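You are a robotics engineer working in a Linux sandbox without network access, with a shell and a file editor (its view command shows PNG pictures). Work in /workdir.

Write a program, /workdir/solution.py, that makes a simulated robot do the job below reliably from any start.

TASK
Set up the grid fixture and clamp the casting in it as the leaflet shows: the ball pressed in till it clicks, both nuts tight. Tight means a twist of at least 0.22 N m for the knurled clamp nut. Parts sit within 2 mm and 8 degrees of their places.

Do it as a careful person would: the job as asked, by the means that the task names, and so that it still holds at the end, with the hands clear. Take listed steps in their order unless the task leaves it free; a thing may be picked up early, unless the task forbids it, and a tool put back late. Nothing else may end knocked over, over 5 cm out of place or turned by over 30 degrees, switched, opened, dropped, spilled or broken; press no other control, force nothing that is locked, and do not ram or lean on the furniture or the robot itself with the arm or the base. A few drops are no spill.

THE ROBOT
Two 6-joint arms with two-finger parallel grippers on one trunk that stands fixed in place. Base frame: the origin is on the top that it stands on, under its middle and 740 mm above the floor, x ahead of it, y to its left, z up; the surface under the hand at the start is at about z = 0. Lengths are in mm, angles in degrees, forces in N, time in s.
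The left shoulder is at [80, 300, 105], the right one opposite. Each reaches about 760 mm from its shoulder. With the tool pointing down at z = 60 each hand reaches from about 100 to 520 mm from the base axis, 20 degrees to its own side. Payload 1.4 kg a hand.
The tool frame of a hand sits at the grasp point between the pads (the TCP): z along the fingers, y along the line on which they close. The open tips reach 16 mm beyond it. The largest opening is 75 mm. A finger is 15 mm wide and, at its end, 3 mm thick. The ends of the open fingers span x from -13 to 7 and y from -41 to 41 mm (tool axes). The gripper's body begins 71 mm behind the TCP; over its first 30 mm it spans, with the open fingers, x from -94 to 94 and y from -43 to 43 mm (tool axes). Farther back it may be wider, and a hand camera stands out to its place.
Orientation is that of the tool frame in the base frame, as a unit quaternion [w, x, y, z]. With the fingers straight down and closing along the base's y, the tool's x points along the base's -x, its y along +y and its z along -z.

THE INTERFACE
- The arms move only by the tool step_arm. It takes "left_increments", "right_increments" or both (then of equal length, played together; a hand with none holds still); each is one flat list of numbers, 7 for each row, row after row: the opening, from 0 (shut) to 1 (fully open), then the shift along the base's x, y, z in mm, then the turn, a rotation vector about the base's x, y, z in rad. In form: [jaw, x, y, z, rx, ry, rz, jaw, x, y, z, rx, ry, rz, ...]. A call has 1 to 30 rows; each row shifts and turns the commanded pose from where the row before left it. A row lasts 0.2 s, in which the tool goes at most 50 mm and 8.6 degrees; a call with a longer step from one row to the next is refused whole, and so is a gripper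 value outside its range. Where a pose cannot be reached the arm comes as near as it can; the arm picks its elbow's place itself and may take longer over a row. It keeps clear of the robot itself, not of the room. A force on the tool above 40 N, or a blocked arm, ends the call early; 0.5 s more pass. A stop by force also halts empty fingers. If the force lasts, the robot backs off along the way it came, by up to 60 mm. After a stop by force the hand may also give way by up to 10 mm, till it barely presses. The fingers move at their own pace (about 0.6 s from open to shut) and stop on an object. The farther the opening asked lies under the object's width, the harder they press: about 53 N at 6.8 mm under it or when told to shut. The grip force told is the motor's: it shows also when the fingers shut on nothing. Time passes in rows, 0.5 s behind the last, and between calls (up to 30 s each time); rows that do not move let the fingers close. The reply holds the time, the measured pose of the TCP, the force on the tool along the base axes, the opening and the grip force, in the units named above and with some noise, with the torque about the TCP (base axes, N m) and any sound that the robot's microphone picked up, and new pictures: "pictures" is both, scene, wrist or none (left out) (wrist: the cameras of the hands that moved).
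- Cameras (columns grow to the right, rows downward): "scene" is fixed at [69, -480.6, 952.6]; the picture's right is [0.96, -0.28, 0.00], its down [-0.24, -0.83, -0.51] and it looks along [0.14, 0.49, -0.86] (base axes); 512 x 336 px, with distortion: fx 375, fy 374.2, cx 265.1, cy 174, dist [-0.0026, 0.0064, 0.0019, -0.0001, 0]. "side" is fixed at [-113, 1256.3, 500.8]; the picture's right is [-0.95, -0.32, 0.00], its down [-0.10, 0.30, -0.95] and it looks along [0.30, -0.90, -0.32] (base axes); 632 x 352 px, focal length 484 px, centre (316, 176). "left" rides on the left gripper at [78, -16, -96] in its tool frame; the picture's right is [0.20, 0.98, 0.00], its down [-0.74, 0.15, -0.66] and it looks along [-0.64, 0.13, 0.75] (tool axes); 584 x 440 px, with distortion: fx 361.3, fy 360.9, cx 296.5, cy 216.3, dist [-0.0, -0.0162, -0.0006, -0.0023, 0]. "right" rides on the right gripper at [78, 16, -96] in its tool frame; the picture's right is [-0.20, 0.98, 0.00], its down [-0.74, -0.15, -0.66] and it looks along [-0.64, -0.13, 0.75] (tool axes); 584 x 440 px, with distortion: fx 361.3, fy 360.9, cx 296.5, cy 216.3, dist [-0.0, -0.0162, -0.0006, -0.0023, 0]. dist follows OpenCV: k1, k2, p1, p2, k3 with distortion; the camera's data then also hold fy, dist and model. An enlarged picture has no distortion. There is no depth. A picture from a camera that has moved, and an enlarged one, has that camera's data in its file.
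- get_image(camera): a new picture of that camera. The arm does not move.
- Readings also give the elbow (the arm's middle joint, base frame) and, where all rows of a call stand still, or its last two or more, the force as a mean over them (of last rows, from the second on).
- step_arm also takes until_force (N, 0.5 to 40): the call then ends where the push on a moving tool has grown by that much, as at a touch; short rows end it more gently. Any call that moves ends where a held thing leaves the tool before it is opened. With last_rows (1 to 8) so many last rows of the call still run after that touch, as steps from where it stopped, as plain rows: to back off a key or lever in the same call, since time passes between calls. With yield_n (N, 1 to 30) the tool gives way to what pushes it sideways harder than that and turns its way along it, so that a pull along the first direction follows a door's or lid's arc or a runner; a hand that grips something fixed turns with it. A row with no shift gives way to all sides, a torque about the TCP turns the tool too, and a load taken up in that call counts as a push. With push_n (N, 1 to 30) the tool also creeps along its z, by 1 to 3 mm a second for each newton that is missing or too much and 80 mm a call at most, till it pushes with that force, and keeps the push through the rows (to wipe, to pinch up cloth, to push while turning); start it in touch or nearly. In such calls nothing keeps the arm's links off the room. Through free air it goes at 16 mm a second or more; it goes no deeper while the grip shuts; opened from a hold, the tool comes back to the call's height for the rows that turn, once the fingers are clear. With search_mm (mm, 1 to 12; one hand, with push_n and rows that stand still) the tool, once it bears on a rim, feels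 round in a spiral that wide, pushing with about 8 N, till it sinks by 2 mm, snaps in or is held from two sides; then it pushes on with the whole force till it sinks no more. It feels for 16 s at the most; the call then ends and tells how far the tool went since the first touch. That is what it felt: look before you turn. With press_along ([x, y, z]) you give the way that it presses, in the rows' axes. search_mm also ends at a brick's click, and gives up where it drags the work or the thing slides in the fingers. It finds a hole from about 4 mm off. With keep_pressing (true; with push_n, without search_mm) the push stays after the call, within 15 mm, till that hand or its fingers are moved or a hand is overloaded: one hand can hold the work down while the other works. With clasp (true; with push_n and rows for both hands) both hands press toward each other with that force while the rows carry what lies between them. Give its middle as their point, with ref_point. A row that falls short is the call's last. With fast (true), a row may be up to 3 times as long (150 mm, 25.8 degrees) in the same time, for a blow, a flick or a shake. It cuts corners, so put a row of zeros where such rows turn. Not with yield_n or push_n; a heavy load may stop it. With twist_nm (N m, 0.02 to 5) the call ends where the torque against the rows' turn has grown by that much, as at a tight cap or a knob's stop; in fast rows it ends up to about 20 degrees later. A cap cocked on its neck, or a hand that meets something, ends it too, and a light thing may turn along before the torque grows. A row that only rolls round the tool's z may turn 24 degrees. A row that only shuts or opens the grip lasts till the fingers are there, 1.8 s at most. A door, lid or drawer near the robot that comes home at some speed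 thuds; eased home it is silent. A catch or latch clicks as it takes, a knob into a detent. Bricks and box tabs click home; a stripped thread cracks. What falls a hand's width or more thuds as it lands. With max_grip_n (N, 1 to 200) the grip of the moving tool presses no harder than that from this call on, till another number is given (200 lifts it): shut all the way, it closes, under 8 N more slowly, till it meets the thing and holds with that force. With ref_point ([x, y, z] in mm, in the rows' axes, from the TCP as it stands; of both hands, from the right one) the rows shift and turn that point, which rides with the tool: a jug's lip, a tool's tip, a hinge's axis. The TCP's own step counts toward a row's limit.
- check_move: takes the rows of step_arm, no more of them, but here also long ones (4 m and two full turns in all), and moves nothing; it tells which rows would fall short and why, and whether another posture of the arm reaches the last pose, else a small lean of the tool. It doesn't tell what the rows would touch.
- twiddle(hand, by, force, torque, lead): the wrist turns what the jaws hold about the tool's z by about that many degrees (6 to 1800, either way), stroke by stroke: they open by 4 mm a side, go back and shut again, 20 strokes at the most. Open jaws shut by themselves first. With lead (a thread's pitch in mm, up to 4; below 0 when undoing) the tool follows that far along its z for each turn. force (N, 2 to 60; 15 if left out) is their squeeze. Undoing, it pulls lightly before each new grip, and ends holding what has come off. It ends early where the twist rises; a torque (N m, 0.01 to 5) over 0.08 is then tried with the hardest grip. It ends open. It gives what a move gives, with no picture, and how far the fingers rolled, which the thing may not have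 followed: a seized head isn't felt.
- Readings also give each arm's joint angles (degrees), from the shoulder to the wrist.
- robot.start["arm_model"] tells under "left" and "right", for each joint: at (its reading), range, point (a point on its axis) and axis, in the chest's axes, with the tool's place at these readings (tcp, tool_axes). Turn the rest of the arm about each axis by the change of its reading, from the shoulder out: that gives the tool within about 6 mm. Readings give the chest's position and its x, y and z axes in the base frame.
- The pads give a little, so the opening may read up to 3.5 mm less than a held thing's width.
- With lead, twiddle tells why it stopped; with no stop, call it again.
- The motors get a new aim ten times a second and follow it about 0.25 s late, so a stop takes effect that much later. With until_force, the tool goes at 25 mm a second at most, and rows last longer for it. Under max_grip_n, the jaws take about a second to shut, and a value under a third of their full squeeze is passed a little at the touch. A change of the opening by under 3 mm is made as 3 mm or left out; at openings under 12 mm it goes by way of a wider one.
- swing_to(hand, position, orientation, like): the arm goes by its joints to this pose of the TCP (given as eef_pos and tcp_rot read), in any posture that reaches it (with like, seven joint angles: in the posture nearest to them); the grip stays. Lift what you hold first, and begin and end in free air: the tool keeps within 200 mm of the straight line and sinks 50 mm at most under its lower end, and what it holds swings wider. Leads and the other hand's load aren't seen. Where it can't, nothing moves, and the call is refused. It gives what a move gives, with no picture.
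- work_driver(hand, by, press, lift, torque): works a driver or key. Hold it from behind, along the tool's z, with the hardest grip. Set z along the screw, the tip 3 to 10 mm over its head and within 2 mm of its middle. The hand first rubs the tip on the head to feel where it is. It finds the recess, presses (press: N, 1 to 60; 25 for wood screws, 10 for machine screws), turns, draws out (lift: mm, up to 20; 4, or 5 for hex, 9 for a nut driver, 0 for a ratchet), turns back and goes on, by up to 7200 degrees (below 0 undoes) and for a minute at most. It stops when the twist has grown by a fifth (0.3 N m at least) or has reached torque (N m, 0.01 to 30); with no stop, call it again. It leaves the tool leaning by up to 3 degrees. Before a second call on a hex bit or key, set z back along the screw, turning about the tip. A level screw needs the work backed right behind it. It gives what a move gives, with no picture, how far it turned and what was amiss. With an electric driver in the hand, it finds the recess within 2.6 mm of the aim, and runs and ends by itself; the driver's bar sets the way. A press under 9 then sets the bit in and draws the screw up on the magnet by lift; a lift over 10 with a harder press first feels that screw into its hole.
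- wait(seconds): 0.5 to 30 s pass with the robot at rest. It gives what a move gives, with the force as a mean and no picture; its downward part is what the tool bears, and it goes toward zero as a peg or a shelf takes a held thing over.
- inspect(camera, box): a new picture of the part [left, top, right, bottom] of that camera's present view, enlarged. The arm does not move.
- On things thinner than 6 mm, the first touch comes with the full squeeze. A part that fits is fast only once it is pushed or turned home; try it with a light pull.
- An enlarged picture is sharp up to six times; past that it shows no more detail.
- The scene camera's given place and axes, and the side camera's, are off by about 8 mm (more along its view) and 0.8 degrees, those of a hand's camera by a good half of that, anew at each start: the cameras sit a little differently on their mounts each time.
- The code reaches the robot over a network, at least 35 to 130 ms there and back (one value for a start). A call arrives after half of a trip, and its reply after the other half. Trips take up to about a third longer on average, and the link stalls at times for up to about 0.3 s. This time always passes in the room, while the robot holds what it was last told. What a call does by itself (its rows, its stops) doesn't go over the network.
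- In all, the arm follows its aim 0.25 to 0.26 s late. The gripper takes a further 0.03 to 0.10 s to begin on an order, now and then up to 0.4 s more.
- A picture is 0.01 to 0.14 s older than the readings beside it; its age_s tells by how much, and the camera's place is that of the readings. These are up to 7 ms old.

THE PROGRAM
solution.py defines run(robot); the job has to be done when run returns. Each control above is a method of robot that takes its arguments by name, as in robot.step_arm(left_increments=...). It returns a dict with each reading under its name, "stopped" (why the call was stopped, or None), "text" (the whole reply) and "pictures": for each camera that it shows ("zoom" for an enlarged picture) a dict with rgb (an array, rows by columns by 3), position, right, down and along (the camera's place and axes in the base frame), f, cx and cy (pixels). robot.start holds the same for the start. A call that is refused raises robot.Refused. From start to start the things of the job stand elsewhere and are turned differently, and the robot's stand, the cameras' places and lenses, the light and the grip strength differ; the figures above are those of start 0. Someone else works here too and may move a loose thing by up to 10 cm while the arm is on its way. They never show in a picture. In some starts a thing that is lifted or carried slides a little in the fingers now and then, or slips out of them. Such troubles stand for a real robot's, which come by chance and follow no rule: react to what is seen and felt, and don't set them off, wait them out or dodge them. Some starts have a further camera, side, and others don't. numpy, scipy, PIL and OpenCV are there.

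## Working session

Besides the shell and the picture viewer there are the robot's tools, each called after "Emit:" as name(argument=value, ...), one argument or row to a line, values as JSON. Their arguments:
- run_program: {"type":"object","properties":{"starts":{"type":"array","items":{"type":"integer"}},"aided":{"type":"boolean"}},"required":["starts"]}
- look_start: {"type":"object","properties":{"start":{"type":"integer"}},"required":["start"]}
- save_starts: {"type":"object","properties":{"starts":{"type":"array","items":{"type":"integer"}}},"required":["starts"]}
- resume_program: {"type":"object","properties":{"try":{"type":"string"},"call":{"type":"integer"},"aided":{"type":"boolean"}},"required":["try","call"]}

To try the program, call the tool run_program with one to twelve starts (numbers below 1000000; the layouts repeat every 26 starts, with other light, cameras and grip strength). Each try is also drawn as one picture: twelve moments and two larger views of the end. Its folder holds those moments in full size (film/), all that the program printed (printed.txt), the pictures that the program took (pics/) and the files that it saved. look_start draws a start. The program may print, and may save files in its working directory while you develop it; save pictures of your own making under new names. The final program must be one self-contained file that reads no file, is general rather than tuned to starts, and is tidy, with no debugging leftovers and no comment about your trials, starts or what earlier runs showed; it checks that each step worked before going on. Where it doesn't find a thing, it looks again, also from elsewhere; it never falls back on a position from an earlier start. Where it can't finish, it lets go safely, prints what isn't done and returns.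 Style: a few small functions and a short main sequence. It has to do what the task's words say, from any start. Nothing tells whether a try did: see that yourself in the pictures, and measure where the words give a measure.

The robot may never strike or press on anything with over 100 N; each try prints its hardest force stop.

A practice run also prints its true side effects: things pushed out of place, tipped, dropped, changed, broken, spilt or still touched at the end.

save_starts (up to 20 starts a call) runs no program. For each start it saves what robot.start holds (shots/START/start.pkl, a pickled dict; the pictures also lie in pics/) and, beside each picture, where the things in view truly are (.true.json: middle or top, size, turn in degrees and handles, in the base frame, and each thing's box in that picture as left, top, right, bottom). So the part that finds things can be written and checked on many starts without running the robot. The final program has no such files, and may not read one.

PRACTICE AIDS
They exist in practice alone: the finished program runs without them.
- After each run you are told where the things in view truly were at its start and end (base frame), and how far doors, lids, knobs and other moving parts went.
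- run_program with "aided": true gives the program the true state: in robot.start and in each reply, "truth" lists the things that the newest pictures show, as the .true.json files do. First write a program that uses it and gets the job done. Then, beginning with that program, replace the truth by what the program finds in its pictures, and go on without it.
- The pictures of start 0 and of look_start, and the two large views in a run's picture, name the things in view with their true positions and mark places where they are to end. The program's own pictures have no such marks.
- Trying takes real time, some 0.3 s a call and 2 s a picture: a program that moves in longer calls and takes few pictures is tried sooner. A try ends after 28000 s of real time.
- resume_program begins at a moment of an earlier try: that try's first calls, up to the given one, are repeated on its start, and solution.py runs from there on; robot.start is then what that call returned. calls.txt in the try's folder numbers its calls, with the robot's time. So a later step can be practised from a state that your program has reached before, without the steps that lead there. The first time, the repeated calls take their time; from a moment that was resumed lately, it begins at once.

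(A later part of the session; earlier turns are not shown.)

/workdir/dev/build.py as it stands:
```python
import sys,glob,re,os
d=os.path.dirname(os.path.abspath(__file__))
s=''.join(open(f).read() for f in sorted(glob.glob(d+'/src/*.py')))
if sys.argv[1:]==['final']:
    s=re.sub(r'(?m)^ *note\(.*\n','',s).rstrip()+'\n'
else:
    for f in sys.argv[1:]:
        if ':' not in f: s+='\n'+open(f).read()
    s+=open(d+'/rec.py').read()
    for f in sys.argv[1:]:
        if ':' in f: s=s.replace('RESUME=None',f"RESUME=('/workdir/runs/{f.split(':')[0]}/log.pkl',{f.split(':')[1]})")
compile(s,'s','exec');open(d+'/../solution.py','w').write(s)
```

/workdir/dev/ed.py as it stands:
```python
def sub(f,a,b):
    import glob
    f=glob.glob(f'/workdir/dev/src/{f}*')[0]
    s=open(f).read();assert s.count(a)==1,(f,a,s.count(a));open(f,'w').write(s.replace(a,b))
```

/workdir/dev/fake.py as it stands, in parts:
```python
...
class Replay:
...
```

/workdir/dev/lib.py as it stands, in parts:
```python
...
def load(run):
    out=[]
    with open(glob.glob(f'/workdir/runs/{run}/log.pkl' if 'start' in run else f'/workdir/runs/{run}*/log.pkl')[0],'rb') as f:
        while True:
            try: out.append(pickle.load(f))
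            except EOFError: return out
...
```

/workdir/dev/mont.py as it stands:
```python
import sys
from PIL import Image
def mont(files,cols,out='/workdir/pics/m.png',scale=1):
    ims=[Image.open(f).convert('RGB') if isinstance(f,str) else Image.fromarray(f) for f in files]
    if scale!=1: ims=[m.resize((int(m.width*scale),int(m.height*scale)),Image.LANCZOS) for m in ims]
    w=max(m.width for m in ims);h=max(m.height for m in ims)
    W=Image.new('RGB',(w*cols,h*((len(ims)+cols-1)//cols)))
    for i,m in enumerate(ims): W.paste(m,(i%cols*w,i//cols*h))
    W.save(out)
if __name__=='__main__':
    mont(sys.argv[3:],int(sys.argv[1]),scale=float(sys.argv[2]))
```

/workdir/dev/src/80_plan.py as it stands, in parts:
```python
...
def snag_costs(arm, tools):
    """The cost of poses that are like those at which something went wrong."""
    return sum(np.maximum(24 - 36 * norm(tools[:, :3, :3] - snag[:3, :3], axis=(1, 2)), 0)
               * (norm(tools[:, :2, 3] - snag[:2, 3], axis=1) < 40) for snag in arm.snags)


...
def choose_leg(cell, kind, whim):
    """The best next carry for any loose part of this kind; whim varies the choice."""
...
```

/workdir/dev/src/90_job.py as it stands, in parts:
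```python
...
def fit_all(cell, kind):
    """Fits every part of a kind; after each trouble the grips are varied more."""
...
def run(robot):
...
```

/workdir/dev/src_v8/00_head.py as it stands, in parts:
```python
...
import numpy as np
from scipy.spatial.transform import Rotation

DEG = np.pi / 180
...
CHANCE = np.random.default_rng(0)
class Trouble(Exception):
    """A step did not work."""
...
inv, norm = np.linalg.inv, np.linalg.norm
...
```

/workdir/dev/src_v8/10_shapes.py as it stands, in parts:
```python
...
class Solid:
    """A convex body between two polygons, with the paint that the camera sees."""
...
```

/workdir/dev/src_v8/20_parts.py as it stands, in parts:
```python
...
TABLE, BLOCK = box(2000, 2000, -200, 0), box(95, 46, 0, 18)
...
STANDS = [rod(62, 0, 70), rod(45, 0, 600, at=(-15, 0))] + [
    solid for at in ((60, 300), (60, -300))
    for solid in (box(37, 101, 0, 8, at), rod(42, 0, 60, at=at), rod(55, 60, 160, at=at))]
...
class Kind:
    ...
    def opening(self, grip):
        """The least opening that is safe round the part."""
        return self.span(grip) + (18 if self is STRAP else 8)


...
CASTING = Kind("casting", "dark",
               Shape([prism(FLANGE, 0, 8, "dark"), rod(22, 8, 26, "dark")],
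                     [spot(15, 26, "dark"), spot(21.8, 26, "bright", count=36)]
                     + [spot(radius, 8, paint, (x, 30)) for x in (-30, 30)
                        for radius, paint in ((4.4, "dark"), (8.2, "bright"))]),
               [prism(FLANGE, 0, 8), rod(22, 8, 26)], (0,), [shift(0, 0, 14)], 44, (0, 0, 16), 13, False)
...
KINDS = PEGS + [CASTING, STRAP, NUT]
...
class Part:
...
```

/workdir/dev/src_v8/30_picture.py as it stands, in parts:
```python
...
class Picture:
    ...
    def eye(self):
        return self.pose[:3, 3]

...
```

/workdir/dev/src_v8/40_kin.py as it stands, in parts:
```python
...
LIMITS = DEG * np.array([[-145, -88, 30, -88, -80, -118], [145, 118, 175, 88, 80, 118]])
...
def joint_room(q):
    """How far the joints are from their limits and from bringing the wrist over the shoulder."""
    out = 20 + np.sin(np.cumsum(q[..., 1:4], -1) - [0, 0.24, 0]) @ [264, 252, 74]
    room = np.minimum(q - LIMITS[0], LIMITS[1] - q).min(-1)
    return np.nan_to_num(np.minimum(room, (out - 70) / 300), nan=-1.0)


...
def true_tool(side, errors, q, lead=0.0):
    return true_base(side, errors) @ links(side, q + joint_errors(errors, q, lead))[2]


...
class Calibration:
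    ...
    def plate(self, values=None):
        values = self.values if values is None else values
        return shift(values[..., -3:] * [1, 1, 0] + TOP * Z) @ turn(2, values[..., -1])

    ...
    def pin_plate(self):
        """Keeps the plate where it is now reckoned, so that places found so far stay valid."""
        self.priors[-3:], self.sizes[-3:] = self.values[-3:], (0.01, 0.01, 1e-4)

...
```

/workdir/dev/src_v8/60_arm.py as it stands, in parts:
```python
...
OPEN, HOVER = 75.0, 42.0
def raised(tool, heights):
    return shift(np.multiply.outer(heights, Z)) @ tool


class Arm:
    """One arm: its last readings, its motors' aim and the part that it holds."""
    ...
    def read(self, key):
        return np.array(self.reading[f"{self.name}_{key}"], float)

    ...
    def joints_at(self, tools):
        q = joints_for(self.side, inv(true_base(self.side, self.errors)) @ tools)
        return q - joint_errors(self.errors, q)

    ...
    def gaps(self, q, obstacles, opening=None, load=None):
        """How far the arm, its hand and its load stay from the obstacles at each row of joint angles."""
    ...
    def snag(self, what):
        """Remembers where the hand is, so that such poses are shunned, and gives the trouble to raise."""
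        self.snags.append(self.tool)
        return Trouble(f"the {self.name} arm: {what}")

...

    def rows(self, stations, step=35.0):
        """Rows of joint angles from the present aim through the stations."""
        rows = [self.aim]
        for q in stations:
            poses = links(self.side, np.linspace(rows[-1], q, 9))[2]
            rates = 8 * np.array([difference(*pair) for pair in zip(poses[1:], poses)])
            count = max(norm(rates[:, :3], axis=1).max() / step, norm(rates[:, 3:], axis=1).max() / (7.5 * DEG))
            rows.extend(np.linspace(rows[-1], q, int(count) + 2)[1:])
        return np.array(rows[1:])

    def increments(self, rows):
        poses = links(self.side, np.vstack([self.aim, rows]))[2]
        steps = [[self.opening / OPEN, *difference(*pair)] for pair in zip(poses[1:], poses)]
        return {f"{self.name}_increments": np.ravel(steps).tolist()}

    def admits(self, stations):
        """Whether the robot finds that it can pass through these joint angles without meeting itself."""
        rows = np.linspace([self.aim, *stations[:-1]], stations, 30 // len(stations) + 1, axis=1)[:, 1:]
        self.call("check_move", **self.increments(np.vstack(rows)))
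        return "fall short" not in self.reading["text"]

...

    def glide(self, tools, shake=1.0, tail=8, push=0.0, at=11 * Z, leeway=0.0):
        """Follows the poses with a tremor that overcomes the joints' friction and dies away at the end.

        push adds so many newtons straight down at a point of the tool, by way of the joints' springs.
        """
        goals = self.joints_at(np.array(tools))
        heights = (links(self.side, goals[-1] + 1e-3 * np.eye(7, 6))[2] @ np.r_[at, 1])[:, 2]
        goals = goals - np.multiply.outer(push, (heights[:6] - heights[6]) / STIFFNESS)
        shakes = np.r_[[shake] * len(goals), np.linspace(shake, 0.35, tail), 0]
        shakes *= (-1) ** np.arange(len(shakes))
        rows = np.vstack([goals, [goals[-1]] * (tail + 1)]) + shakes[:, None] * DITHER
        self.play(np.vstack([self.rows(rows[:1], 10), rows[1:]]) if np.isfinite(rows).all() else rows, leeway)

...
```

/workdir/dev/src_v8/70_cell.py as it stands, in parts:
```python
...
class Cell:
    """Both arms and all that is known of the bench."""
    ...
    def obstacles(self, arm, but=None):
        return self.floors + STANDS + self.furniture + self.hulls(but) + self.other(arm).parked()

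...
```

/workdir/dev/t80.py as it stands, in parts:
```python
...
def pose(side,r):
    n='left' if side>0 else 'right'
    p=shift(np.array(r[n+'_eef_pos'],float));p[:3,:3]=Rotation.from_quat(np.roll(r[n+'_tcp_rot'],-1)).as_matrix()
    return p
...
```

```bash
cd /workdir/dev; export OMP_NUM_THREADS=1 OPENBLAS_NUM_THREADS=1; cp -r src src_v9; cat > grab3.py <<'E'
"""Replays a run and pickles the cell at the first choose_leg from a call on: SRC=.. grab3.py RUN call"""
from fake import *
import lib
name,a=sys.argv[1],int(sys.argv[2])
lib.note=lambda *a:None
R=Replay(name);O=lib.choose_leg
def cl(c,kind,whim):
    if R.n>=a:
        pickle.dump(dict(values=c.calibration.values,floors=c.floors,furniture=c.furniture,start=R.start,kind=KINDS.index(kind),aims=[x.aim for x in c.arms],
          parts=[(KINDS.index(p.kind),p.pose,p.support,[i for i,x in enumerate(p.kind.places) if x is p.place],p.done) for p in c.parts]),open(f'k_{name}.pkl','wb'))
        print('saved at',R.n);raise End
    return O(c,kind,whim)
lib.choose_leg=cl
try: lib.run(R)
except End: pass
E
(python3 grab3.py 036_start52 388 > o1.txt 2>&1 &); python3 grab3.py 036_start60 270; sleep 30; cat o1.txt; cat src/10_shapes.py | head -90
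```

```text
saved at 275
# ---------------------------------------------------------------- shapes

FAR = 40.0


class Solid:
    """A convex body between two polygons, with the paint that the camera sees."""

    def __init__(self, low, high, paint):
        self.rings, self.paint = np.array([low, high], float), paint
        self.points = self.rings.reshape(-1, 3)
        self.centre, self.top = self.points.mean(0), self.points[:, 2].max()
        self.radius = norm(self.points - self.centre, axis=1).max()
        low, high = self.rings
        sides = np.cross(np.roll(low + high, -1, 0) - low - high, high - low)
        caps = [np.cross(ring[1] - ring[0], ring[2] - ring[1]) for ring in self.rings]
        anchors = np.vstack([low, low[:1], high[:1]])
        normals = unit(np.vstack([sides, *caps]))
        self.normals = normals * np.sign(((anchors - self.centre) * normals).sum(1))[:, None]
        self.offsets = (anchors * self.normals).sum(1)

    def edges(self, eye):
        """The ends of the edges that face the eye, and whether each is on the outline."""
        lit = self.normals @ eye > self.offsets
        sides, (low, high) = lit[:-2], self.rings
        starts = np.vstack([low, high, low])
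        ends = np.vstack([np.roll(low, -1, 0), np.roll(high, -1, 0), high])
        outline = np.r_[sides != lit[-2], sides != lit[-1], sides != np.roll(sides, 1)]
        crease = np.r_[sides & lit[-2], sides & lit[-1], np.zeros(len(low), bool)]
        keep = outline | crease
        return starts[keep], ends[keep], outline[keep]

    def hides(self, points, eye, grow=0.0):
        rate = (eye - points) @ self.normals.T + 1e-12
        limit = (self.offsets + grow - points @ self.normals.T) / rate
        enter = np.where(rate < 0, limit, 0).max(1)
        return np.maximum(enter, 0) < np.where(rate > 0, limit, 1).min(1)

    def moved(self, pose):
        return Solid(*apply(pose, self.rings), self.paint)

    def painted(self, paint):
        twin = copy(self)
        twin.paint = paint
        return twin

    def distance(self, points):
        """At least how far the hull of the points lies outside; they run along the last axis but one."""
        return ((points @ self.normals.T).min(-2) - self.offsets).max(-1)


class Sphere(Solid):
    """A steel ball on the z axis."""

    def __init__(self, radius, z):
        super().__init__(circle(0.8 * radius, z - 0.6 * radius), circle(0.8 * radius, z + 0.6 * radius), "steel")

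    def edges(self, eye):
        axes = np.linalg.svd([eye - self.centre])[2]
        ring = self.centre + circle(self.radius, 0) @ axes[::-1]
        return ring, np.roll(ring, -1, 0), np.ones(len(ring), bool)


def gaps_between(solids, poses, obstacles):
    """For each pose of the solids, the least gap to an obstacle, up to FAR."""
    gaps, backs = np.full(len(poses), FAR), inv(poses)
    for solid in solids:
        centres, points = apply(poses, [solid.centre]), apply(poses, solid.points)
        for other in obstacles:
            near = other.distance(centres) - solid.radius < gaps
            if near.any():
                gap = np.maximum(other.distance(points[near]), solid.distance(apply(backs[near], other.points)))
                gaps[near] = np.minimum(gaps[near], gap)
    return gaps


def circle(radius, z, at=(0, 0), count=36):
    angles = np.arange(count) * 2 * np.pi / count
    return np.c_[at[0] + radius * np.cos(angles), at[1] + radius * np.sin(angles), [z] * count]


def rod(radius, low, high, paint="unseen", at=(0, 0), top_radius=None):
    count = 12 if paint == "unseen" else 36
    return Solid(circle(radius, low, at, count), circle(top_radius or radius, high, at, count), paint)


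def prism(outline, low, high, paint="unseen"):
    return Solid(*[np.c_[outline, [z] * len(outline)] for z in (low, high)], paint)
```

```bash
cd /workdir/dev; export OMP_NUM_THREADS=1 OPENBLAS_NUM_THREADS=1; cat o1.txt; ls k_*; cat > k.py <<'E'
from lib import *
import lib,time
def kcell(name):
    d=pickle.load(open(f'k_{name}.pkl','rb'))
    class R: start=d['start']
    c=Cell(R);c.calibration.values=d['values'];c.floors,c.furniture=d['floors'],d['furniture']
    c.parts=[Part(KINDS[k],p,s,KINDS[k].places[i[0]] if i else None,dn) for k,p,s,i,dn in d['parts']]
    for a,q in zip(c.arms,d['aims']): a.aim=q
    return c,KINDS[d['kind']]
E
cat > t81.py <<'E'
from k import *
lib.Cell.admits=lambda *a:True
c,kind=kcell('036_start60')
leg=choose_leg(c,kind,0);arm=leg.arm
tool=leg.part.pose@leg.grip
print('aim',arm.aim/DEG)
for z in (0,20,42,60,80,120):
    q=arm.joints_at(raised(tool,z))
    print(z,q/DEG,[arm.gaps(q[None],[o],75).round()[0] for o in STANDS[:2]],arm.gaps(q[None],c.obstacles(arm),75),arm.gaps(q[None],c.obstacles(arm),26))
goal=arm.joints_at(raised(tool,42));ob=c.obstacles(arm);arm.opening=75
for j in range(6):
    print(j,[arm.gaps((goal+d*DEG*np.eye(6)[j])[None],ob)[0].round() for d in (-30,-15,-8,-3,0,3,8,15,30)])
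t=time.time();rows=arm.rows([goal],15);print(len(rows),time.time()-t);t=time.time();print(arm.gaps(rows,ob).round());print(time.time()-t)
print(tool.round(2), leg.part.pose.round(2))
E
python3 t81.py
```

```text
k_036_start60.pkl
leg locating pin 89.0 right from [  26.19 -105.63    8.91] 0 tilt 35 to [ 459.75 -133.67   22.  ] 1 tilt 55 span 18
aim [-65. -15.  88.  76.   0.   0.]
0 [136.38  11.51 132.71  58.02  27.8  -49.54] [np.float64(-2.0), np.float64(11.0)] [-1.78] [2.46]
20 [136.37   8.47 130.67  63.1   27.81 -49.56] [np.float64(-2.0), np.float64(11.0)] [-1.78] [10.08]
42 [136.35   5.58 128.03  68.61  27.81 -49.57] [np.float64(2.0), np.float64(11.0)] [2.31] [14.78]
60 [136.34   3.59 125.58  73.05  27.82 -49.59] [np.float64(5.0), np.float64(11.0)] [5.47] [26.61]
80 [136.33   1.76 122.55  77.9   27.82 -49.6 ] [np.float64(13.0), np.float64(11.0)] [10.76] [26.64]
120 [136.3   -0.74 115.6   87.33  27.83 -49.63] [np.float64(40.0), np.float64(11.0)] [10.76] [26.64]
0 [np.float64(-72.0), np.float64(-21.0), np.float64(-10.0), np.float64(-1.0), np.float64(2.0), np.float64(4.0), np.float64(13.0), np.float64(29.0), np.float64(40.0)]
1 [np.float64(19.0), np.float64(11.0), np.float64(2.0), np.float64(3.0), np.float64(2.0), np.float64(-1.0), np.float64(-1.0), np.float64(-14.0), np.float64(-70.0)]
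2 [np.float64(9.0), np.float64(-22.0), np.float64(-11.0), np.float64(-8.0), np.float64(2.0), np.float64(5.0), np.float64(11.0), np.float64(1.0), np.float64(-48.0)]
3 [np.float64(-8.0), np.float64(-27.0), np.float64(-16.0), np.float64(-4.0), np.float64(2.0), np.float64(6.0), np.float64(9.0), np.float64(27.0), np.float64(6.0)]
4 [np.float64(-2.0), np.float64(4.0), np.float64(10.0), np.float64(6.0), np.float64(2.0), np.float64(-2.0), np.float64(-7.0), np.float64(-9.0), np.float64(-26.0)]
5 [np.float64(-10.0), np.float64(-8.0), np.float64(-4.0), np.float64(0.0), np.float64(2.0), np.float64(4.0), np.float64(8.0), np.float64(11.0), np.float64(12.0)]
55 0.0013248920440673828
[ 40.  40.  40.  40.  40.  40.  40.  40.  40.  40.  40.  40.  40.  40.  40.  40.  40.  40.  40.  40.  40.  40.  40.  40.  40.  40.  40.  40.  40.  40.  40.  40.  40.
  40.  40.  40.  40.  40.  37.  16.  -6. -27. -47. -62. -77. -87. -73. -59. -40. -25. -20. -13.  -7.  -2.   2.]
0.012005805969238281
[[   0.8     0.22    0.56   17.35]
 [   0.18   -0.98    0.13 -107.64]
 [   0.58   -0.     -0.82   19.02]
 [   0.      0.      0.      1.  ]] [[   0.01    0.22   -0.98   33.02]
 [   0.     -0.98   -0.22 -104.09]
 [  -1.     -0.     -0.01    8.96]
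 [   0.      0.      0.      1.  ]]
```

```bash
cd /workdir/dev; export OMP_NUM_THREADS=1 OPENBLAS_NUM_THREADS=1; cat o1.txt; ls k_*; python3 - <<'E'
from ed import sub
sub('80','''        to_robot = np.minimum(arm.gaps(q, STANDS, opening, []), arm.gaps(above, STANDS, OPEN, []))
''','''        to_robot = np.minimum(arm.gaps(q, STANDS, opening, []), arm.gaps(above, STANDS, opening + 10, []))
        strained = joint_room(arm.joints_at(raised(tools[index], hover + SAG))) < 2 * DEG
''')
sub('80','''                              + 0.5 * np.abs(q[:, 5]) + snag_costs(arm, tools[index]), np.inf)''',
'''                              + 0.5 * np.abs(q[:, 5]) + 80 * (part.kind is CASTING) * strained
                              + snag_costs(arm, tools[index]), np.inf)''')
sub('60','''OPEN, HOVER = 75.0, 42.0
''','''OPEN, HOVER = 75.0, 42.0
SAG = 40.0  # how much higher the motors have to aim under the casting's weight, at most
''')
E
cat > t82.py <<'E'
from k import *
lib.Cell.admits=lambda *a:True
c,kind=kcell(sys.argv[1])
for w in (0,3,6):
    leg=choose_leg(c,kind,w);arm=leg.arm
    for tool in (leg.part.pose@leg.grip,leg.target@leg.release):
        print([ (arm.joints_at(raised(tool,z))/DEG).round() for z in (0,42,82)])
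E
python3 t82.py 036_start52; python3 t82.py 036_start60
```

```text
saved at 388
k_036_start52.pkl
k_036_start60.pkl
leg casting 53.0 right from [ 524.27 -101.98   15.49] 1 tilt 30 to [360.46  71.03  36.  ] 1 tilt 30 span 44
[array([  37.,   47.,   71.,   59.,   29., -108.]), array([  37.,   45.,   65.,   67.,   29., -108.]), array([  37.,   45.,   56.,   76.,   29., -108.])]
[array([ 35.,  42.,  71.,  68., -30.,  91.]), array([ 35.,  42.,  63.,  77., -30.,  91.]), array([ 35.,  43.,  52.,  87., -30.,  90.])]
leg casting 56.0 right from [ 524.27 -101.98   15.49] 1 tilt 30 to [360.46  71.03  36.  ] 1 tilt 30 span 44
[array([  37.,   47.,   71.,   59.,   29., -108.]), array([  37.,   45.,   65.,   67.,   29., -108.]), array([  37.,   45.,   56.,   76.,   29., -108.])]
[array([ 35.,  42.,  71.,  68., -30.,  91.]), array([ 35.,  42.,  63.,  77., -30.,  91.]), array([ 35.,  43.,  52.,  87., -30.,  90.])]
leg casting 62.0 right from [ 524.27 -101.98   15.49] 1 tilt 30 to [360.46  71.03  36.  ] 1 tilt 30 span 44
[array([  37.,   47.,   71.,   59.,   29., -108.]), array([  37.,   45.,   65.,   67.,   29., -108.]), array([  37.,   45.,   56.,   76.,   29., -108.])]
[array([ 35.,  42.,  71.,  68., -30.,  91.]), array([ 35.,  42.,  63.,  77., -30.,  91.]), array([ 35.,  43.,  52.,  87., -30.,  90.])]
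leg locating pin 53.0 right from [  26.19 -105.63    8.91] 0 tilt 35 to [ 459.75 -133.67   22.  ] 1 tilt 55 span 18
[array([136.,  12., 133.,  58.,  28., -50.]), array([136.,   6., 128.,  69.,  28., -50.]), array([136.,   2., 122.,  78.,  28., -50.])]
[array([ 22.,   7., 134., -16.,  -4.,  -1.]), array([ 21.,   2., 129.,  -5.,  -4.,  -1.]), array([ 21.,  -2., 123.,   5.,  -4.,  -1.])]
leg locating pin 57.0 right from [  26.19 -105.63    8.91] 0 tilt 35 to [ 459.75 -133.67   22.  ] 1 tilt 55 span 18
[array([136.,  12., 133.,  58.,  28., -50.]), array([136.,   6., 128.,  69.,  28., -50.]), array([136.,   2., 122.,  78.,  28., -50.])]
[array([ 22.,   7., 134., -16.,  -4.,  -1.]), array([ 21.,   2., 129.,  -5.,  -4.,  -1.]), array([ 21.,  -2., 123.,   5.,  -4.,  -1.])]
leg locating pin 59.0 right from [  26.19 -105.63    8.91] 0 tilt 37 to [ 459.75 -133.67   22.  ] 1 tilt 55 span 18
[array([139.,   7., 138.,  52.,  32., -44.]), array([139.,   1., 133.,  63.,  32., -44.]), array([139.,  -4., 127.,  73.,  32., -44.])]
[array([ 22.,   7., 134., -16.,  -4.,  -1.]), array([ 21.,   2., 129.,  -5.,  -4.,  -1.]), array([ 21.,  -2., 123.,   5.,  -4.,  -1.])]
```

```bash
cd /workdir/dev; export OMP_NUM_THREADS=1 OPENBLAS_NUM_THREADS=1; python3 - <<'E'
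from ed import sub
sub('60','''    def snag(self, what):
        """Remembers where the hand is, so that such poses are shunned, and gives the trouble to raise."""
        self.snags.append(self.tool)
''','''    def snag(self, what, q=None):
        """Remembers where the hand is, or was to go, so that such poses are shunned; gives the trouble to raise."""
        self.snags.append(self.tool if q is None else true_tool(self.side, self.errors, q))
''')
sub('60','''        rows = np.linspace([self.aim, *stations[:-1]], stations, 30 // len(stations) + 1, axis=1)[:, 1:]
        self.call''','''        lengths = norm(np.diff([self.aim, *stations], axis=0), axis=1) + DEG
        counts = ((30 - len(stations)) * lengths / lengths.sum()).astype(int) + 2
        rows = [np.linspace(*stretch)[1:] for stretch in zip([self.aim, *stations], stations, counts)]
        self.call''')
sub('60','''    def travel(self, goal, obstacles):
        """Goes to these joint angles, with the arm raised or bent aside as the obstacles need."""
        needed = min(25, self.gaps(np.array([self.aim, goal]), obstacles).min() - 1)
        lifts = np.outer([0, 6, 12, 20, 30], [0, -1, 0, 0, 0, 0])
        sizes = np.outer(np.linspace(8, 30, 80), [0.5, 1, 1, 1, 0.5, 0])
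        gap, route = -np.inf, None
        for detour in DEG * np.vstack([lifts, CHANCE.normal(size=(80, 6)) * sizes]):
            ends = np.clip([self.aim + detour, goal + detour], *(LIMITS + [[4 * DEG], [-4 * DEG]]))
            stations = [*ends, goal] if detour.any() else [goal]
            rows = self.rows(stations, 15)
''','''    def way_out(self, q, obstacles):
        """The roomiest joint angles near q that are reached without first coming nearer to anything."""
        steps = DEG * CHANCE.normal(size=(300, 6)) * np.linspace(0, 12, 300)[:, None]
        paths = np.linspace(q + 0 * steps, q + steps, 8)
        gaps = self.gaps(paths.reshape(-1, 6), obstacles).reshape(8, -1)
        usable = (gaps.min(0) > gaps[0] - 1) & (joint_room(paths[-1]) >= min(joint_room(q), 4 * DEG))
        return paths[-1, np.where(usable, gaps[-1], -np.inf).argmax()]

    def routes(self, goal, obstacles):
        """Yields ways to the goal: straight, with the arm raised or bent aside, and then by way of roomier poses."""
        lifts = np.outer([6, 12, 20, 30], [0, -1, 0, 0, 0, 0])
        sizes = np.outer(np.linspace(8, 30, 80), [0.5, 1, 1, 1, 0.5, 0])
        detours = DEG * np.vstack([lifts, CHANCE.normal(size=(80, 6)) * sizes])
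        bounds = LIMITS + [[4 * DEG], [-4 * DEG]]
        yield [goal]
        for detour in detours:
            yield [*np.clip([self.aim + detour, goal + detour], *bounds), goal]
        out, into = (self.way_out(q, obstacles) for q in (self.aim, goal))
        for detour in [0, *detours]:
            yield [out, *np.clip([out + detour, into + detour], *bounds), into, goal]

    def travel(self, goal, obstacles):
        """Goes to these joint angles by the first route that is free enough, or else by the freest."""
        if not np.isfinite(goal).all():
            raise Trouble(f"the {self.name} arm can't reach that far")
        needed = min(25, self.gaps(np.array([self.aim, goal]), obstacles).min() - 1)
        gap, route = -np.inf, None
        for stations in self.routes(goal, obstacles):
            rows = self.rows(stations, 15)
''')
sub('60','''            raise Trouble(f"the {self.name} hand has no free way")''','''            raise self.snag("it has no free way", goal)''')
sub('85','''    arm.opening, cell.busy_at = OPEN, part.body
''','''    cramped = arm.gaps(arm.joints_at(raised(planned @ leg.grip, [HOVER])), STANDS, OPEN) < 25
    arm.opening, cell.busy_at = part.kind.opening(leg.grip) + 10 if cramped else OPEN, part.body
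''')
E
cat > t83.py <<'E'
from k import *
lib.Cell.admits=lambda *a:True
c,kind=kcell(sys.argv[1])
N=[0]
def adm(s,st): N[0]+=1;return True
lib.Arm.admits=adm
def play(s,rows,l=0): print('   rows',len(rows),'min gap',s.gaps(rows,ob).min().round(1),'checks',N[0]);s.aim=rows[-1];N[0]=0
lib.Arm.play=play
for w in (0,3,6,9):
  leg=choose_leg(c,kind,w);arm=leg.arm;ob=c.obstacles(arm)
  for op in (75,36):
    arm.opening=op;arm.aim=arm.rest
    goal=arm.joints_at(raised(leg.part.pose@leg.grip,42));print(op,'goal gap',arm.gaps(goal[None],ob))
    for g in (goal,arm.joints_at(raised(leg.target@leg.release,42))):
        t=time.time()
        try: arm.travel(g,ob)
        except Trouble as e: print('   ',e);arm.aim=g
        print('   t',round(time.time()-t,1))
    arm.snags=[]
E
python3 t83.py 036_start60
```

```text
leg locating pin 53.0 right from [  26.19 -105.63    8.91] 0 tilt 35 to [ 459.75 -133.67   22.  ] 1 tilt 55 span 18
75 goal gap [2.31]
   rows 48 min gap 1.6 checks 8
   t 2.7
   rows 47 min gap 15.0 checks 8
   t 3.0
36 goal gap [14.78]
   rows 47 min gap 14.8 checks 10
   t 2.4
   rows 46 min gap 23.9 checks 7
   t 2.8
leg locating pin 54.0 right from [  26.19 -105.63    8.91] 0 tilt 35 to [ 459.75 -133.67   22.  ] 1 tilt 55 span 18
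75 goal gap [2.31]
   rows 46 min gap 2.3 checks 11
   t 1.6
   rows 42 min gap 8.7 checks 7
   t 1.1
36 goal gap [14.78]
    the right arm: it has no free way
   t 2.8
    the right arm: it has no free way
   t 3.2
leg locating pin 62.0 right from [  26.19 -105.63    8.91] 0 tilt 37 to [ 459.75 -133.67   22.  ] 1 tilt 55 span 18
75 goal gap [4.57]
   rows 44 min gap 3.6 checks 25
   t 2.1
   rows 35 min gap 5.0 checks 8
   t 1.0
36 goal gap [23.76]
   rows 43 min gap 13.2 checks 9
   t 2.7
   rows 46 min gap 24.8 checks 8
   t 2.7
leg locating pin 57.0 right from [  26.19 -105.63    8.91] 0 tilt 35 to [ 459.75 -133.67   22.  ] 1 tilt 55 span 18
75 goal gap [2.31]
   rows 46 min gap 2.3 checks 8
   t 1.7
   rows 42 min gap 16.0 checks 8
   t 1.9
36 goal gap [14.78]
    the right arm: it has no free way
   t 2.9
   rows 40 min gap 17.3 checks 15
   t 1.1
```

```bash
cd /workdir/dev; export OMP_NUM_THREADS=1 OPENBLAS_NUM_THREADS=1; python3 - <<'E'
from ed import sub
import re
s=open('src/60_arm.py').read()
a=s.index('    def way_out(');b=s.index('    def glide(')
s=s[:a]+'''    def detour(self, goal, obstacles, needed):
        """Stations to the goal, with the arm raised or bent aside as the obstacles need; None if too tight."""
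        lifts = np.outer([0, 6, 12, 20, 30], [0, -1, 0, 0, 0, 0])
        sizes = np.outer(np.linspace(8, 30, 80), [0.5, 1, 1, 1, 0.5, 0])
        gap, route = min(needed, 8) - 0.01, None
        for bend in DEG * np.vstack([lifts, CHANCE.normal(size=(80, 6)) * sizes]):
            ends = np.clip([self.aim + bend, goal + bend], *(LIMITS + [[4 * DEG], [-4 * DEG]]))
            stations = [*ends, goal] if bend.any() else [goal]
            least = self.clearance(stations, obstacles)
            if least > gap and self.admits(stations):
                gap, route = least, stations
            if gap >= needed:
                break
        return route

    def roundabout(self, goal, obstacles, needed):
        """Stations to the goal through a map of free postures, for when no simple detour will do; or None."""
        spread = CHANCE.normal(size=(1000, 6)) * CHANCE.uniform(2 * DEG, 30 * DEG, (1000, 1))
        nodes = self.aim + np.outer(np.clip(CHANCE.uniform(-0.3, 1.3, 1000), 0, 1), goal - self.aim) + spread
        free = (joint_room(nodes) > 4 * DEG) & (self.gaps(nodes, obstacles) > needed + 3)
        nodes = np.vstack([goal, self.aim, nodes[free]])
        costs = norm(nodes[:, None] - nodes, axis=2) ** 2 + 0.5
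        for _ in range(150):
            path, onward = [1], dijkstra(costs, indices=0, return_predecessors=True)[1]
            while path[-1] > 0:
                path.append(onward[path[-1]])
            steps = list(zip(path[1:], path))
            blocked = [step for step in steps if self.clearance(nodes[[step[0]]], obstacles, nodes[step[1]]) < needed]
            if not blocked and self.admits(nodes[path[1:]]):
                return list(nodes[path[1:]])
            costs[tuple(np.transpose(blocked or steps))] += 1000
        return None

    def travel(self, goal, obstacles):
        """Goes to these joint angles, clear of the obstacles."""
        if not np.isfinite(goal).all():
            raise Trouble(f"the {self.name} arm can't reach that far")
        needed = self.gaps(np.array([self.aim, goal]), obstacles).min() - 1
        route = self.detour(goal, obstacles, min(needed, 25)) or self.roundabout(goal, obstacles, min(needed, 12))
        if not route:
            raise self.snag("it has no free way", goal)
        self.play(self.rows(route + [goal]), 25)

'''+s[b:]
open('src/60_arm.py','w').write(s)
sub('60','''    def rows(self, stations, step=35.0):
        """Rows of joint angles from the present aim through the stations."""
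        rows = [self.aim]
''','''    def rows(self, stations, step=35.0, start=None):
        """Rows of joint angles from the start, or else the present aim, through the stations."""
        rows = [self.aim if start is None else start]
''')
sub('60','''    def increments(self, rows):''','''    def clearance(self, stations, obstacles, start=None):
        """The least gap on the way through the stations."""
        rows = self.rows(stations, 15, start)
        within_limits = joint_room(rows).min() >= min(0, joint_room(self.aim))
        return self.gaps(rows, obstacles).min() if within_limits else -np.inf

    def increments(self, rows):''')
sub('00','''from scipy.spatial''','''from scipy.sparse.csgraph import dijkstra
from scipy.spatial''')
E
python3 t83.py 036_start60
```

```text
leg locating pin 53.0 right from [  26.19 -105.63    8.91] 0 tilt 35 to [ 459.75 -133.67   22.  ] 1 tilt 55 span 18
75 goal gap [2.31]
    the right arm: it has no free way
   t 8.5
   rows 40 min gap 2.4 checks 1
   t 1.0
36 goal gap [14.78]
    the right arm: it has no free way
   t 8.6
   rows 35 min gap 13.6 checks 1
   t 1.3
leg locating pin 56.0 right from [  26.19 -105.63    8.91] 0 tilt 35 to [ 459.75 -133.67   22.  ] 1 tilt 55 span 18
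75 goal gap [2.31]
    the right arm: it has no free way
   t 8.9
   rows 41 min gap 5.2 checks 1
   t 1.2
36 goal gap [14.78]
    the right arm: it has no free way
   t 8.9
   rows 38 min gap 14.5 checks 1
   t 1.0
leg locating pin 57.0 right from [  26.19 -105.63    8.91] 0 tilt 35 to [ 459.75 -133.67   22.  ] 1 tilt 55 span 18
75 goal gap [2.31]
    the right arm: it has no free way
   t 9.3
    the right arm: it has no free way
   t 6.7
36 goal gap [14.78]
    the right arm: it has no free way
   t 8.7
    the right arm: it has no free way
   t 6.9
leg locating pin 66.0 right from [  26.19 -105.63    8.91] 0 tilt 35 to [ 459.75 -133.67   22.  ] 1 tilt 55 span 18
75 goal gap [2.31]
    the right arm: it has no free way
   t 8.9
    the right arm: it has no free way
   t 6.7
36 goal gap [14.78]
    the right arm: it has no free way
   t 8.3
    the right arm: it has no free way
   t 6.7
```

```bash
cd /workdir/dev; export OMP_NUM_THREADS=1 OPENBLAS_NUM_THREADS=1; cat > t84.py <<'E'
from k import *
lib.Cell.admits=lambda *a:True
c,kind=kcell(sys.argv[1])
leg=choose_leg(c,kind,0);arm=leg.arm;ob=c.obstacles(arm)
arm.opening=36
goal=arm.joints_at(raised(leg.part.pose@leg.grip,42));far=arm.joints_at(raised(leg.target@leg.release,42))
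lifts = np.outer([0, 6, 12, 20, 30], [0, -1, 0, 0, 0, 0])
sizes = np.outer(np.linspace(8, 30, 200), [0.5, 1, 1, 1, 0.5, 0])
B=DEG * np.vstack([lifts, CHANCE.normal(size=(200, 6)) * sizes])
b=LIMITS + [[4 * DEG], [-4 * DEG]]
for a in (arm.rest,far):
    arm.aim=a
    for name in 'AB':
        g=[]
        for bend in B:
            e=np.clip([a+bend,goal+bend],*b)
            if name=='B': e[0,1:]=e[1,1:]
            g.append(arm.clearance([*e,goal],ob))
        g=np.array(g);print(name,g[:5].round(),np.sort(g)[::-1][:12].round(),(B[g.argmax()]/DEG).round())
for bend in B[:5]:
    e=np.clip(goal+bend,*b)
    print(arm.gaps(np.linspace(np.r_[0,e[1:]],e,18),ob).round(), arm.gaps(np.linspace(e,goal,8),ob).round())
# tucked postures
P=DEG*np.array([(0,q2,q3,q4,0,0) for q2 in range(-60,1,10) for q3 in range(60,150,10) for q4 in range(0,85,10)])
P=P[joint_room(P)>4*DEG]
G=np.array([arm.gaps(p+np.outer(DEG*np.arange(0,141,10),np.eye(6)[0]),ob,75).min() for p in P])
for i in np.argsort(-G)[:12]: print(P[i]/DEG,G[i].round(),arm.clearance([goal],ob,np.r_[goal[0],P[i,1:]]).round(), arm.clearance([goal],ob,np.r_[goal[0],P[i,1:4],goal[4:]]).round())
E
python3 t84.py 036_start60
```

```text
leg locating pin 53.0 right from [  26.19 -105.63    8.91] 0 tilt 35 to [ 459.75 -133.67   22.  ] 1 tilt 55 span 18
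A [-87. -76. -56. -36. -inf] [ -6.  -8. -11. -12. -14. -15. -15. -16. -17. -24. -24. -26.] [-10. -24.  30. -25.   9.  -0.]
B [-81. -71. -58. -36. -10.] [15. 15. 15. 15. 11. 10.  3.  1. -1. -2. -6. -6.] [ -7. -32.  15.  -6.  -9.  -0.]
A [-86. -86. -80. -64. -35.] [ 15.  10.   6.   0. -11. -12. -17. -18. -22. -22. -28. -32.] [ -8. -45. -27.  13. -26.   0.]
B [-82. -71. -57. -36. -10.] [ 15.  15.  15.  10.   8.   8.  -6.  -6. -10. -10. -13. -14.] [-12. -43.  21. -10.   6.  -0.]
[ 31.  31.  31.  35.  27.  26.  28.  28.  40.  40.  22. -23. -65. -78. -47.  -6.   3.  15.] [15. 15. 15. 15. 15. 15. 15. 15.]
[ 40.  40.  40.  40.  40.  40.  40.  40.  40.  40.  23. -21. -63. -71. -45.  -5.  11.  21.] [21. 22. 22. 22. 21. 19. 18. 15.]
[ 40.  40.  40.  40.  40.  40.  40.  40.  40.  40.  24. -19. -56. -57. -42.  -3.  13.  18.] [18. 20. 21. 21. 22. 22. 19. 15.]
[ 40.  40.  40.  40.  40.  40.  40.  40.  40.  40.  25. -14. -36. -33. -34.   1.  18.  31.] [31. 23. 16. 19. 21. 22. 22. 15.]
[ 40.  40.  40.  40.  40.  40.  40.  40.  40.  40.  28.   1.  -8. -10.  -9.   8.  26.  37.] [37. 33. 34. 23. 17. 21. 22. 15.]
[  0. -30.  80.  80.   0.   0.] 40.0 13.0 -9.0
[  0. -40. 110.  80.   0.   0.] 40.0 15.0 14.0
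[  0. -40. 110.  70.   0.   0.] 37.0 15.0 9.0
[  0. -40. 120.  70.   0.   0.] 32.0 15.0 14.0
[  0. -50. 120.  50.   0.   0.] 31.0 15.0 0.0
[  0. -30.  90.  80.   0.   0.] 28.0 15.0 -2.0
[  0. -40. 100.  60.   0.   0.] 27.0 14.0 -9.0
[  0. -30.  80.  70.   0.   0.] 22.0 10.0 -11.0
[  0. -20.  60.  20.   0.   0.] 22.0 -4.0 -12.0
[  0. -40. 110.  60.   0.   0.] 22.0 15.0 -2.0
[  0. -30. 100.  80.   0.   0.] 21.0 15.0 7.0
[  0. -30.  80.   0.   0.   0.] 20.0 -5.0 -12.0
```

```bash
cd /workdir/dev; export OMP_NUM_THREADS=1 OPENBLAS_NUM_THREADS=1; python3 - <<'E'
from ed import sub
s=open('src/60_arm.py').read()
a=s.index('    def detour(');b=s.index('    def glide(')
s=s[:a]+'''    def routes(self, goal):
        """Yields ways to the goal: straight, with the arm raised or bent aside, and with the arm tucked in."""
        lifts = np.outer([6, 12, 20, 30], [0, -1, 0, 0, 0, 0])
        sizes = np.outer(np.linspace(8, 30, 80), [0.5, 1, 1, 1, 0.5, 0])
        bends = DEG * np.vstack([lifts, CHANCE.normal(size=(80, 6)) * sizes])[:, None]
        tucked = np.c_[[self.aim[0], goal[0]], [TUCKED, TUCKED]]
        yield [goal]
        for ends in [*([self.aim, goal] + bends), tucked, *(tucked + bends / 2)]:
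            yield [*np.clip(ends, *(LIMITS + [[4 * DEG], [-4 * DEG]])), goal]

    def travel(self, goal, obstacles):
        """Goes to these joint angles by the first route that is free enough, or else by the freest."""
        if not np.isfinite(goal).all():
            raise Trouble(f"the {self.name} arm can't reach that far")
        needed = min(25, self.gaps(np.array([self.aim, goal]), obstacles).min() - 1)
        gap, route = min(needed, 8) - 0.5, None
        for stations in self.routes(goal):
            rows = self.rows(stations, 15)
            if joint_room(rows).min() >= min(0, joint_room(self.aim)):
                least = self.gaps(rows, obstacles).min()
                if least > gap and self.admits(stations):
                    gap, route = least, stations
            if route and gap >= needed:
                break
        if not route:
            raise self.snag("it has no free way", goal)
        self.play(self.rows(route + [goal]), 25)

'''+s[b:]
a=s.index('    def clearance(');b=s.index('    def increments(')
s=s[:a]+s[b:]
open('src/60_arm.py','w').write(s)
sub('60','''    def rows(self, stations, step=35.0, start=None):
        """Rows of joint angles from the start, or else the present aim, through the stations."""
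        rows = [self.aim if start is None else start]
''','''    def rows(self, stations, step=35.0):
        """Rows of joint angles from the present aim through the stations."""
        rows = [self.aim]
''')
sub('00','''from scipy.sparse.csgraph import dijkstra
''','')
sub('60','''OPEN, HOVER = 75.0, 42.0
''','''TUCKED = DEG * np.array([-40, 110, 80, 0, 0])  # a posture in which an arm swings past the trunk
OPEN, HOVER = 75.0, 42.0
''')
E
python3 t83.py 036_start60; diff src_v9/60_arm.py src/60_arm.py
```

```text
leg locating pin 53.0 right from [  26.19 -105.63    8.91] 0 tilt 35 to [ 459.75 -133.67   22.  ] 1 tilt 55 span 18
75 goal gap [2.31]
   rows 45 min gap 2.3 checks 1
   t 1.1
   rows 37 min gap 7.6 checks 1
   t 0.8
36 goal gap [14.78]
   rows 45 min gap 14.8 checks 1
   t 1.1
   rows 42 min gap 24.8 checks 1
   t 1.3
leg locating pin 58.0 right from [  26.19 -105.63    8.91] 0 tilt 35 to [ 459.75 -133.67   22.  ] 1 tilt 55 span 18
75 goal gap [2.31]
   rows 45 min gap 2.3 checks 1
   t 1.1
   rows 42 min gap 6.1 checks 1
   t 1.2
36 goal gap [14.78]
   rows 45 min gap 14.8 checks 1
   t 1.1
   rows 40 min gap 20.5 checks 1
   t 0.7
leg locating pin 55.0 right from [  26.19 -105.63    8.91] 0 tilt 35 to [ 459.75 -133.67   22.  ] 1 tilt 55 span 18
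75 goal gap [2.31]
   rows 42 min gap 2.3 checks 1
   t 0.5
   rows 42 min gap 6.1 checks 1
   t 1.3
36 goal gap [14.78]
   rows 45 min gap 14.8 checks 1
   t 1.1
   rows 39 min gap 22.9 checks 1
   t 1.2
leg locating pin 56.0 right from [  26.19 -105.63    8.91] 0 tilt 37 to [ 459.75 -133.67   22.  ] 1 tilt 55 span 18
75 goal gap [4.57]
   rows 46 min gap 4.6 checks 1
   t 1.2
   rows 39 min gap 4.7 checks 1
   t 1.3
36 goal gap [23.76]
   rows 46 min gap 22.9 checks 4
   t 1.1
   rows 40 min gap 22.8 checks 5
   t 1.4
4a5
> TUCKED = DEG * np.array([-40, 110, 80, 0, 0])  # a posture in which an arm swings past the trunk
5a7
> SAG = 40.0  # how much higher the motors have to aim under the casting's weight, at most
72,74c74,76
<     def snag(self, what):
<         """Remembers where the hand is, so that such poses are shunned, and gives the trouble to raise."""
<         self.snags.append(self.tool)
---
>     def snag(self, what, q=None):
>         """Remembers where the hand is, or was to go, so that such poses are shunned; gives the trouble to raise."""
>         self.snags.append(self.tool if q is None else true_tool(self.side, self.errors, q))
101c103,105
<         rows = np.linspace([self.aim, *stations[:-1]], stations, 30 // len(stations) + 1, axis=1)[:, 1:]
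---
>         lengths = norm(np.diff([self.aim, *stations], axis=0), axis=1) + DEG
>         counts = ((30 - len(stations)) * lengths / lengths.sum()).astype(int) + 2
>         rows = [np.linspace(*stretch)[1:] for stretch in zip([self.aim, *stations], stations, counts)]
120a125,134
>     def routes(self, goal):
>         """Yields ways to the goal: straight, with the arm raised or bent aside, and with the arm tucked in."""
>         lifts = np.outer([6, 12, 20, 30], [0, -1, 0, 0, 0, 0])
>         sizes = np.outer(np.linspace(8, 30, 80), [0.5, 1, 1, 1, 0.5, 0])
>         bends = DEG * np.vstack([lifts, CHANCE.normal(size=(80, 6)) * sizes])[:, None]
>         tucked = np.c_[[self.aim[0], goal[0]], [TUCKED, TUCKED]]
>         yield [goal]
>         for ends in [*([self.aim, goal] + bends), tucked, *(tucked + bends / 2)]:
>             yield [*np.clip(ends, *(LIMITS + [[4 * DEG], [-4 * DEG]])), goal]
> 
122c136,138
<         """Goes to these joint angles, with the arm raised or bent aside as the obstacles need."""
---
>         """Goes to these joint angles by the first route that is free enough, or else by the freest."""
>         if not np.isfinite(goal).all():
>             raise Trouble(f"the {self.name} arm can't reach that far")
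124,129c140,141
<         lifts = np.outer([0, 6, 12, 20, 30], [0, -1, 0, 0, 0, 0])
<         sizes = np.outer(np.linspace(8, 30, 80), [0.5, 1, 1, 1, 0.5, 0])
<         gap, route = -np.inf, None
<         for detour in DEG * np.vstack([lifts, CHANCE.normal(size=(80, 6)) * sizes]):
<             ends = np.clip([self.aim + detour, goal + detour], *(LIMITS + [[4 * DEG], [-4 * DEG]]))
<             stations = [*ends, goal] if detour.any() else [goal]
---
>         gap, route = min(needed, 8) - 0.5, None
>         for stations in self.routes(goal):
135c147
<             if gap >= needed:
---
>             if route and gap >= needed:
137,138c149,150
<         if gap < min(needed, 8):
<             raise Trouble(f"the {self.name} hand has no free way")
---
>         if not route:
>             raise self.snag("it has no free way", goal)
```

```bash
cd /workdir/dev; export OMP_NUM_THREADS=1 OPENBLAS_NUM_THREADS=1; python3 - <<'E'
from ed import sub
sub('70','''        return arm.admits([np.r_[q[0], arm.rest[1:]], above + sway, q + sway, q - sway, above - sway])''',
'''        return arm.admits([*tucked(arm.aim, q), above + sway, q + sway, q - sway, above - sway])''')
sub('60','''        tucked = np.c_[[self.aim[0], goal[0]], [TUCKED, TUCKED]]
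''','')
sub('60','''[*([self.aim, goal] + bends), tucked, *(tucked + bends / 2)]''','''[*([self.aim, goal] + bends), tucked(self.aim, goal), *(tucked(self.aim, goal) + bends / 2)]''')
sub('60','''TUCKED = DEG * np.array([-40, 110, 80, 0, 0])  # a posture in which an arm swings past the trunk
''','')
sub('60','''class Arm:
''','''def tucked(*postures):
    """The postures' headings, with the arm folded so that it swings past the trunk."""
    return np.array([[q[0], *DEG * np.array([-40, 110, 80, 0, 0])] for q in postures])


class Arm:
''')
E
cat > exp/r1.py <<'E'
import pickle as _p2, os as _os
class _Fresh:
    pass
def run(robot):
    d=_p2.load(open(STATE,'rb'))
    r=robot.wait(seconds=0.5)
    robot.start=d['start']
    cell=Cell(robot);c=cell.calibration
    c.values=d['values'];c.priors=c.values.copy();c.sizes=c.sizes*0.1;c.plate_known=True;c.pin_plate()
    cell.floors,cell.furniture=[[Solid(*x) for x in d[k]] for k in ('floors','furniture')]
    cell.floors[0]=TABLE
    cell.parts=[Part(KINDS[k],p,s,KINDS[k].places[i[0]] if i else None,dn) for k,p,s,i,dn in d['parts']]
    for a,q in zip(cell.arms,d['aims']): a.aim=q;a.reading={**a.reading,**r}
    cell.busy_at=cell.plate[:3,3]
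    try:
        for kind in KINDS[d['kind']:d['kind']+1]:
            fit_all(cell,kind)
        print('done')
    except Trouble as t: print('stopped',t)
E
cat > mkstate.py <<'E'
from lib import *
name=sys.argv[1]
d=pickle.load(open(f'k_{name}.pkl','rb'))
for k in ('floors','furniture'): d[k]=[(*s.rings,s.paint) for s in d[k]]
pickle.dump(d,open(f'kk_{name}.pkl','wb'))
open('exp/state.py','w').write(f"STATE='/workdir/dev/kk_{name}.pkl'\n")
E
python3 mkstate.py 036_start60; python3 build.py exp/state.py exp/r1.py; sed -n 270,278p /workdir/runs/036_start60/calls.txt | cut -c1-100
```

```text
270 557.7 s step_arm
271 557.9 s check_move
272 558.0 s check_move
273 563.5 s step_arm
274 564.7 s step_arm
275 564.9 s get_image
276 586.3 s check_move
277 586.5 s check_move
278 592.0 s step_arm
```

Emit:
resume_program(
  try="036_start60",
  call=275,
)

```text
start 60: the program ran to its end; ended at 646 s after 31 calls; force stops 0; side effects: none; picture: runs/037_start60/film.png
truly, at the start (base frame, mm): yellow rest pad middle [398.0, 94.0, 14.0], turned -166.0 degrees; yellow rest pad middle [264.0, 100.0, 14.0], turned 110.0 degrees; yellow rest pad middle [248.0, -133.0, 14.0], turned 88.0 degrees; blue locating pin middle [41.0, -98.0, 21.0], turned -10.0 degrees; blue locating pin middle [383.0, 177.0, 21.0], turned 78.0 degrees; red heel post middle [227.0, 250.0, 22.0], turned -120.0 degrees; red heel post middle [302.0, 123.0, 22.0], turned -133.0 degrees; bearing cover casting middle [509.0, -496.0, 13.0], turned 164.0 degrees; black strap clamp middle [602.0, -342.0, 6.0], turned 87.0 degrees; black strap clamp middle [398.0, -346.0, 6.0], turned -1.0 degrees; green tooling ball middle [520.0, -37.0, 9.0], turned -68.0 degrees; knurled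 clamp nut middle [300.0, -285.0, 10.0], turned 61.0 degrees; knurled clamp nut middle [568.0, -112.0, 10.0], turned -40.0 degrees; locator block middle [191.0, 64.0, 9.0], turned -45.0 degrees; fixture leaflet middle [694.0, -7.0, 133.0], turned -49.0 degrees
truly, at the end (base frame, mm): yellow rest pad middle [371.0, -88.0, 22.0], turned 179.0 degrees; yellow rest pad middle [456.0, -173.0, 22.0], turned 13.0 degrees; yellow rest pad middle [393.0, -152.0, 22.0], turned 72.0 degrees; blue locating pin middle [456.0, -131.0, 29.0], turned 153.0 degrees; blue locating pin middle [414.0, -89.0, 29.0], turned 73.0 degrees; red heel post middle [227.0, 250.0, 22.0], turned -120.0 degrees; red heel post middle [302.0, 123.0, 22.0], turned -133.0 degrees; bearing cover casting middle [509.0, -496.0, 13.0], turned 164.0 degrees; black strap clamp middle [602.0, -342.0, 6.0], turned 87.0 degrees; black strap clamp middle [398.0, -346.0, 6.0], turned -1.0 degrees; green tooling ball middle [520.0, -37.0, 9.0], turned -68.0 degrees; knurled clamp nut middle [300.0, -285.0, 10.0], turned 61.0 degrees; knurled clamp nut middle [568.0, -112.0, 10.0], turned -40.0 degrees; fixture leaflet middle [694.0, -7.0, 133.0], turned -49.0 degrees; locator block middle [191.0, 64.0, 9.0], turned -45.0 degrees
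done
calls 31 real 60 cpu 7
```

```bash
cd /workdir/dev; cut -c1-200 /workdir/runs/037_start60/notes.txt; python3 mkstate.py 036_start52; python3 build.py exp/state.py exp/r1.py; sed -n 386,390p /workdir/runs/036_start52/calls.txt
```

```text
[2 0]   > check_move None ['every row is in reach']
[3 0]   > check_move None ['every row is in reach']
[5 0]   > check_move None ['every row is in reach']
[5 0] leg locating pin 53.0 right from [  26.19 -105.63    8.91] 0 tilt 35 to [ 459.75 -133.67   22.  ] 1 tilt 55 span 18
[6 0]   > check_move None ['every row is in reach']
[11 0] loose locating pin 0.79 0.83 [ 4.14 -1.3   0.52 -0.49  2.17  0.53]
[12 0]   > check_move None ['every row is in reach']
[13 596]   at grip 36 [-0.74  0.22 -0.47  0.38  0.01  0.02] [ 0.3 -0.5  0.1]
[16 0]   > check_move None ['every row is in reach']
[17 0]   > check_move None ['every row is in reach']
[21 0]   held 0.74 233 [ 0.88 -0.36 -1.71  0.03  1.51 -0.04]
[22 0]   plate 0.99 607 [ 0.35 -0.1   0.76  0.18 -0.2   0.03]
[25 631]   over [ 1.22  0.5   0.42  0.09 -0.11 -0.2 ]
[26 637]   down [-1.56 -0.14  5.43 -0.25  0.2   0.06] [ 1.9  1.2 -0.5]
[27 640]   home [-0.99 -0.34  0.09  0.11  0.   -0.03] [-2.4 -0.6  0.1]
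[30 0]   plate 1.0 334 [ 0.09  0.09  0.97  0.1  -0.06  0.08]
[31 0]   seated locating pin 0.81 208 [-0.03 -0.12  0.2   0.74 -0.35  0.  ] [0.81 0.81 0.32 0.29]
386 858.9 s step_arm
387 859.0 s get_image
388 859.6 s inspect
389 861.1 s check_move
390 861.2 s check_move
```

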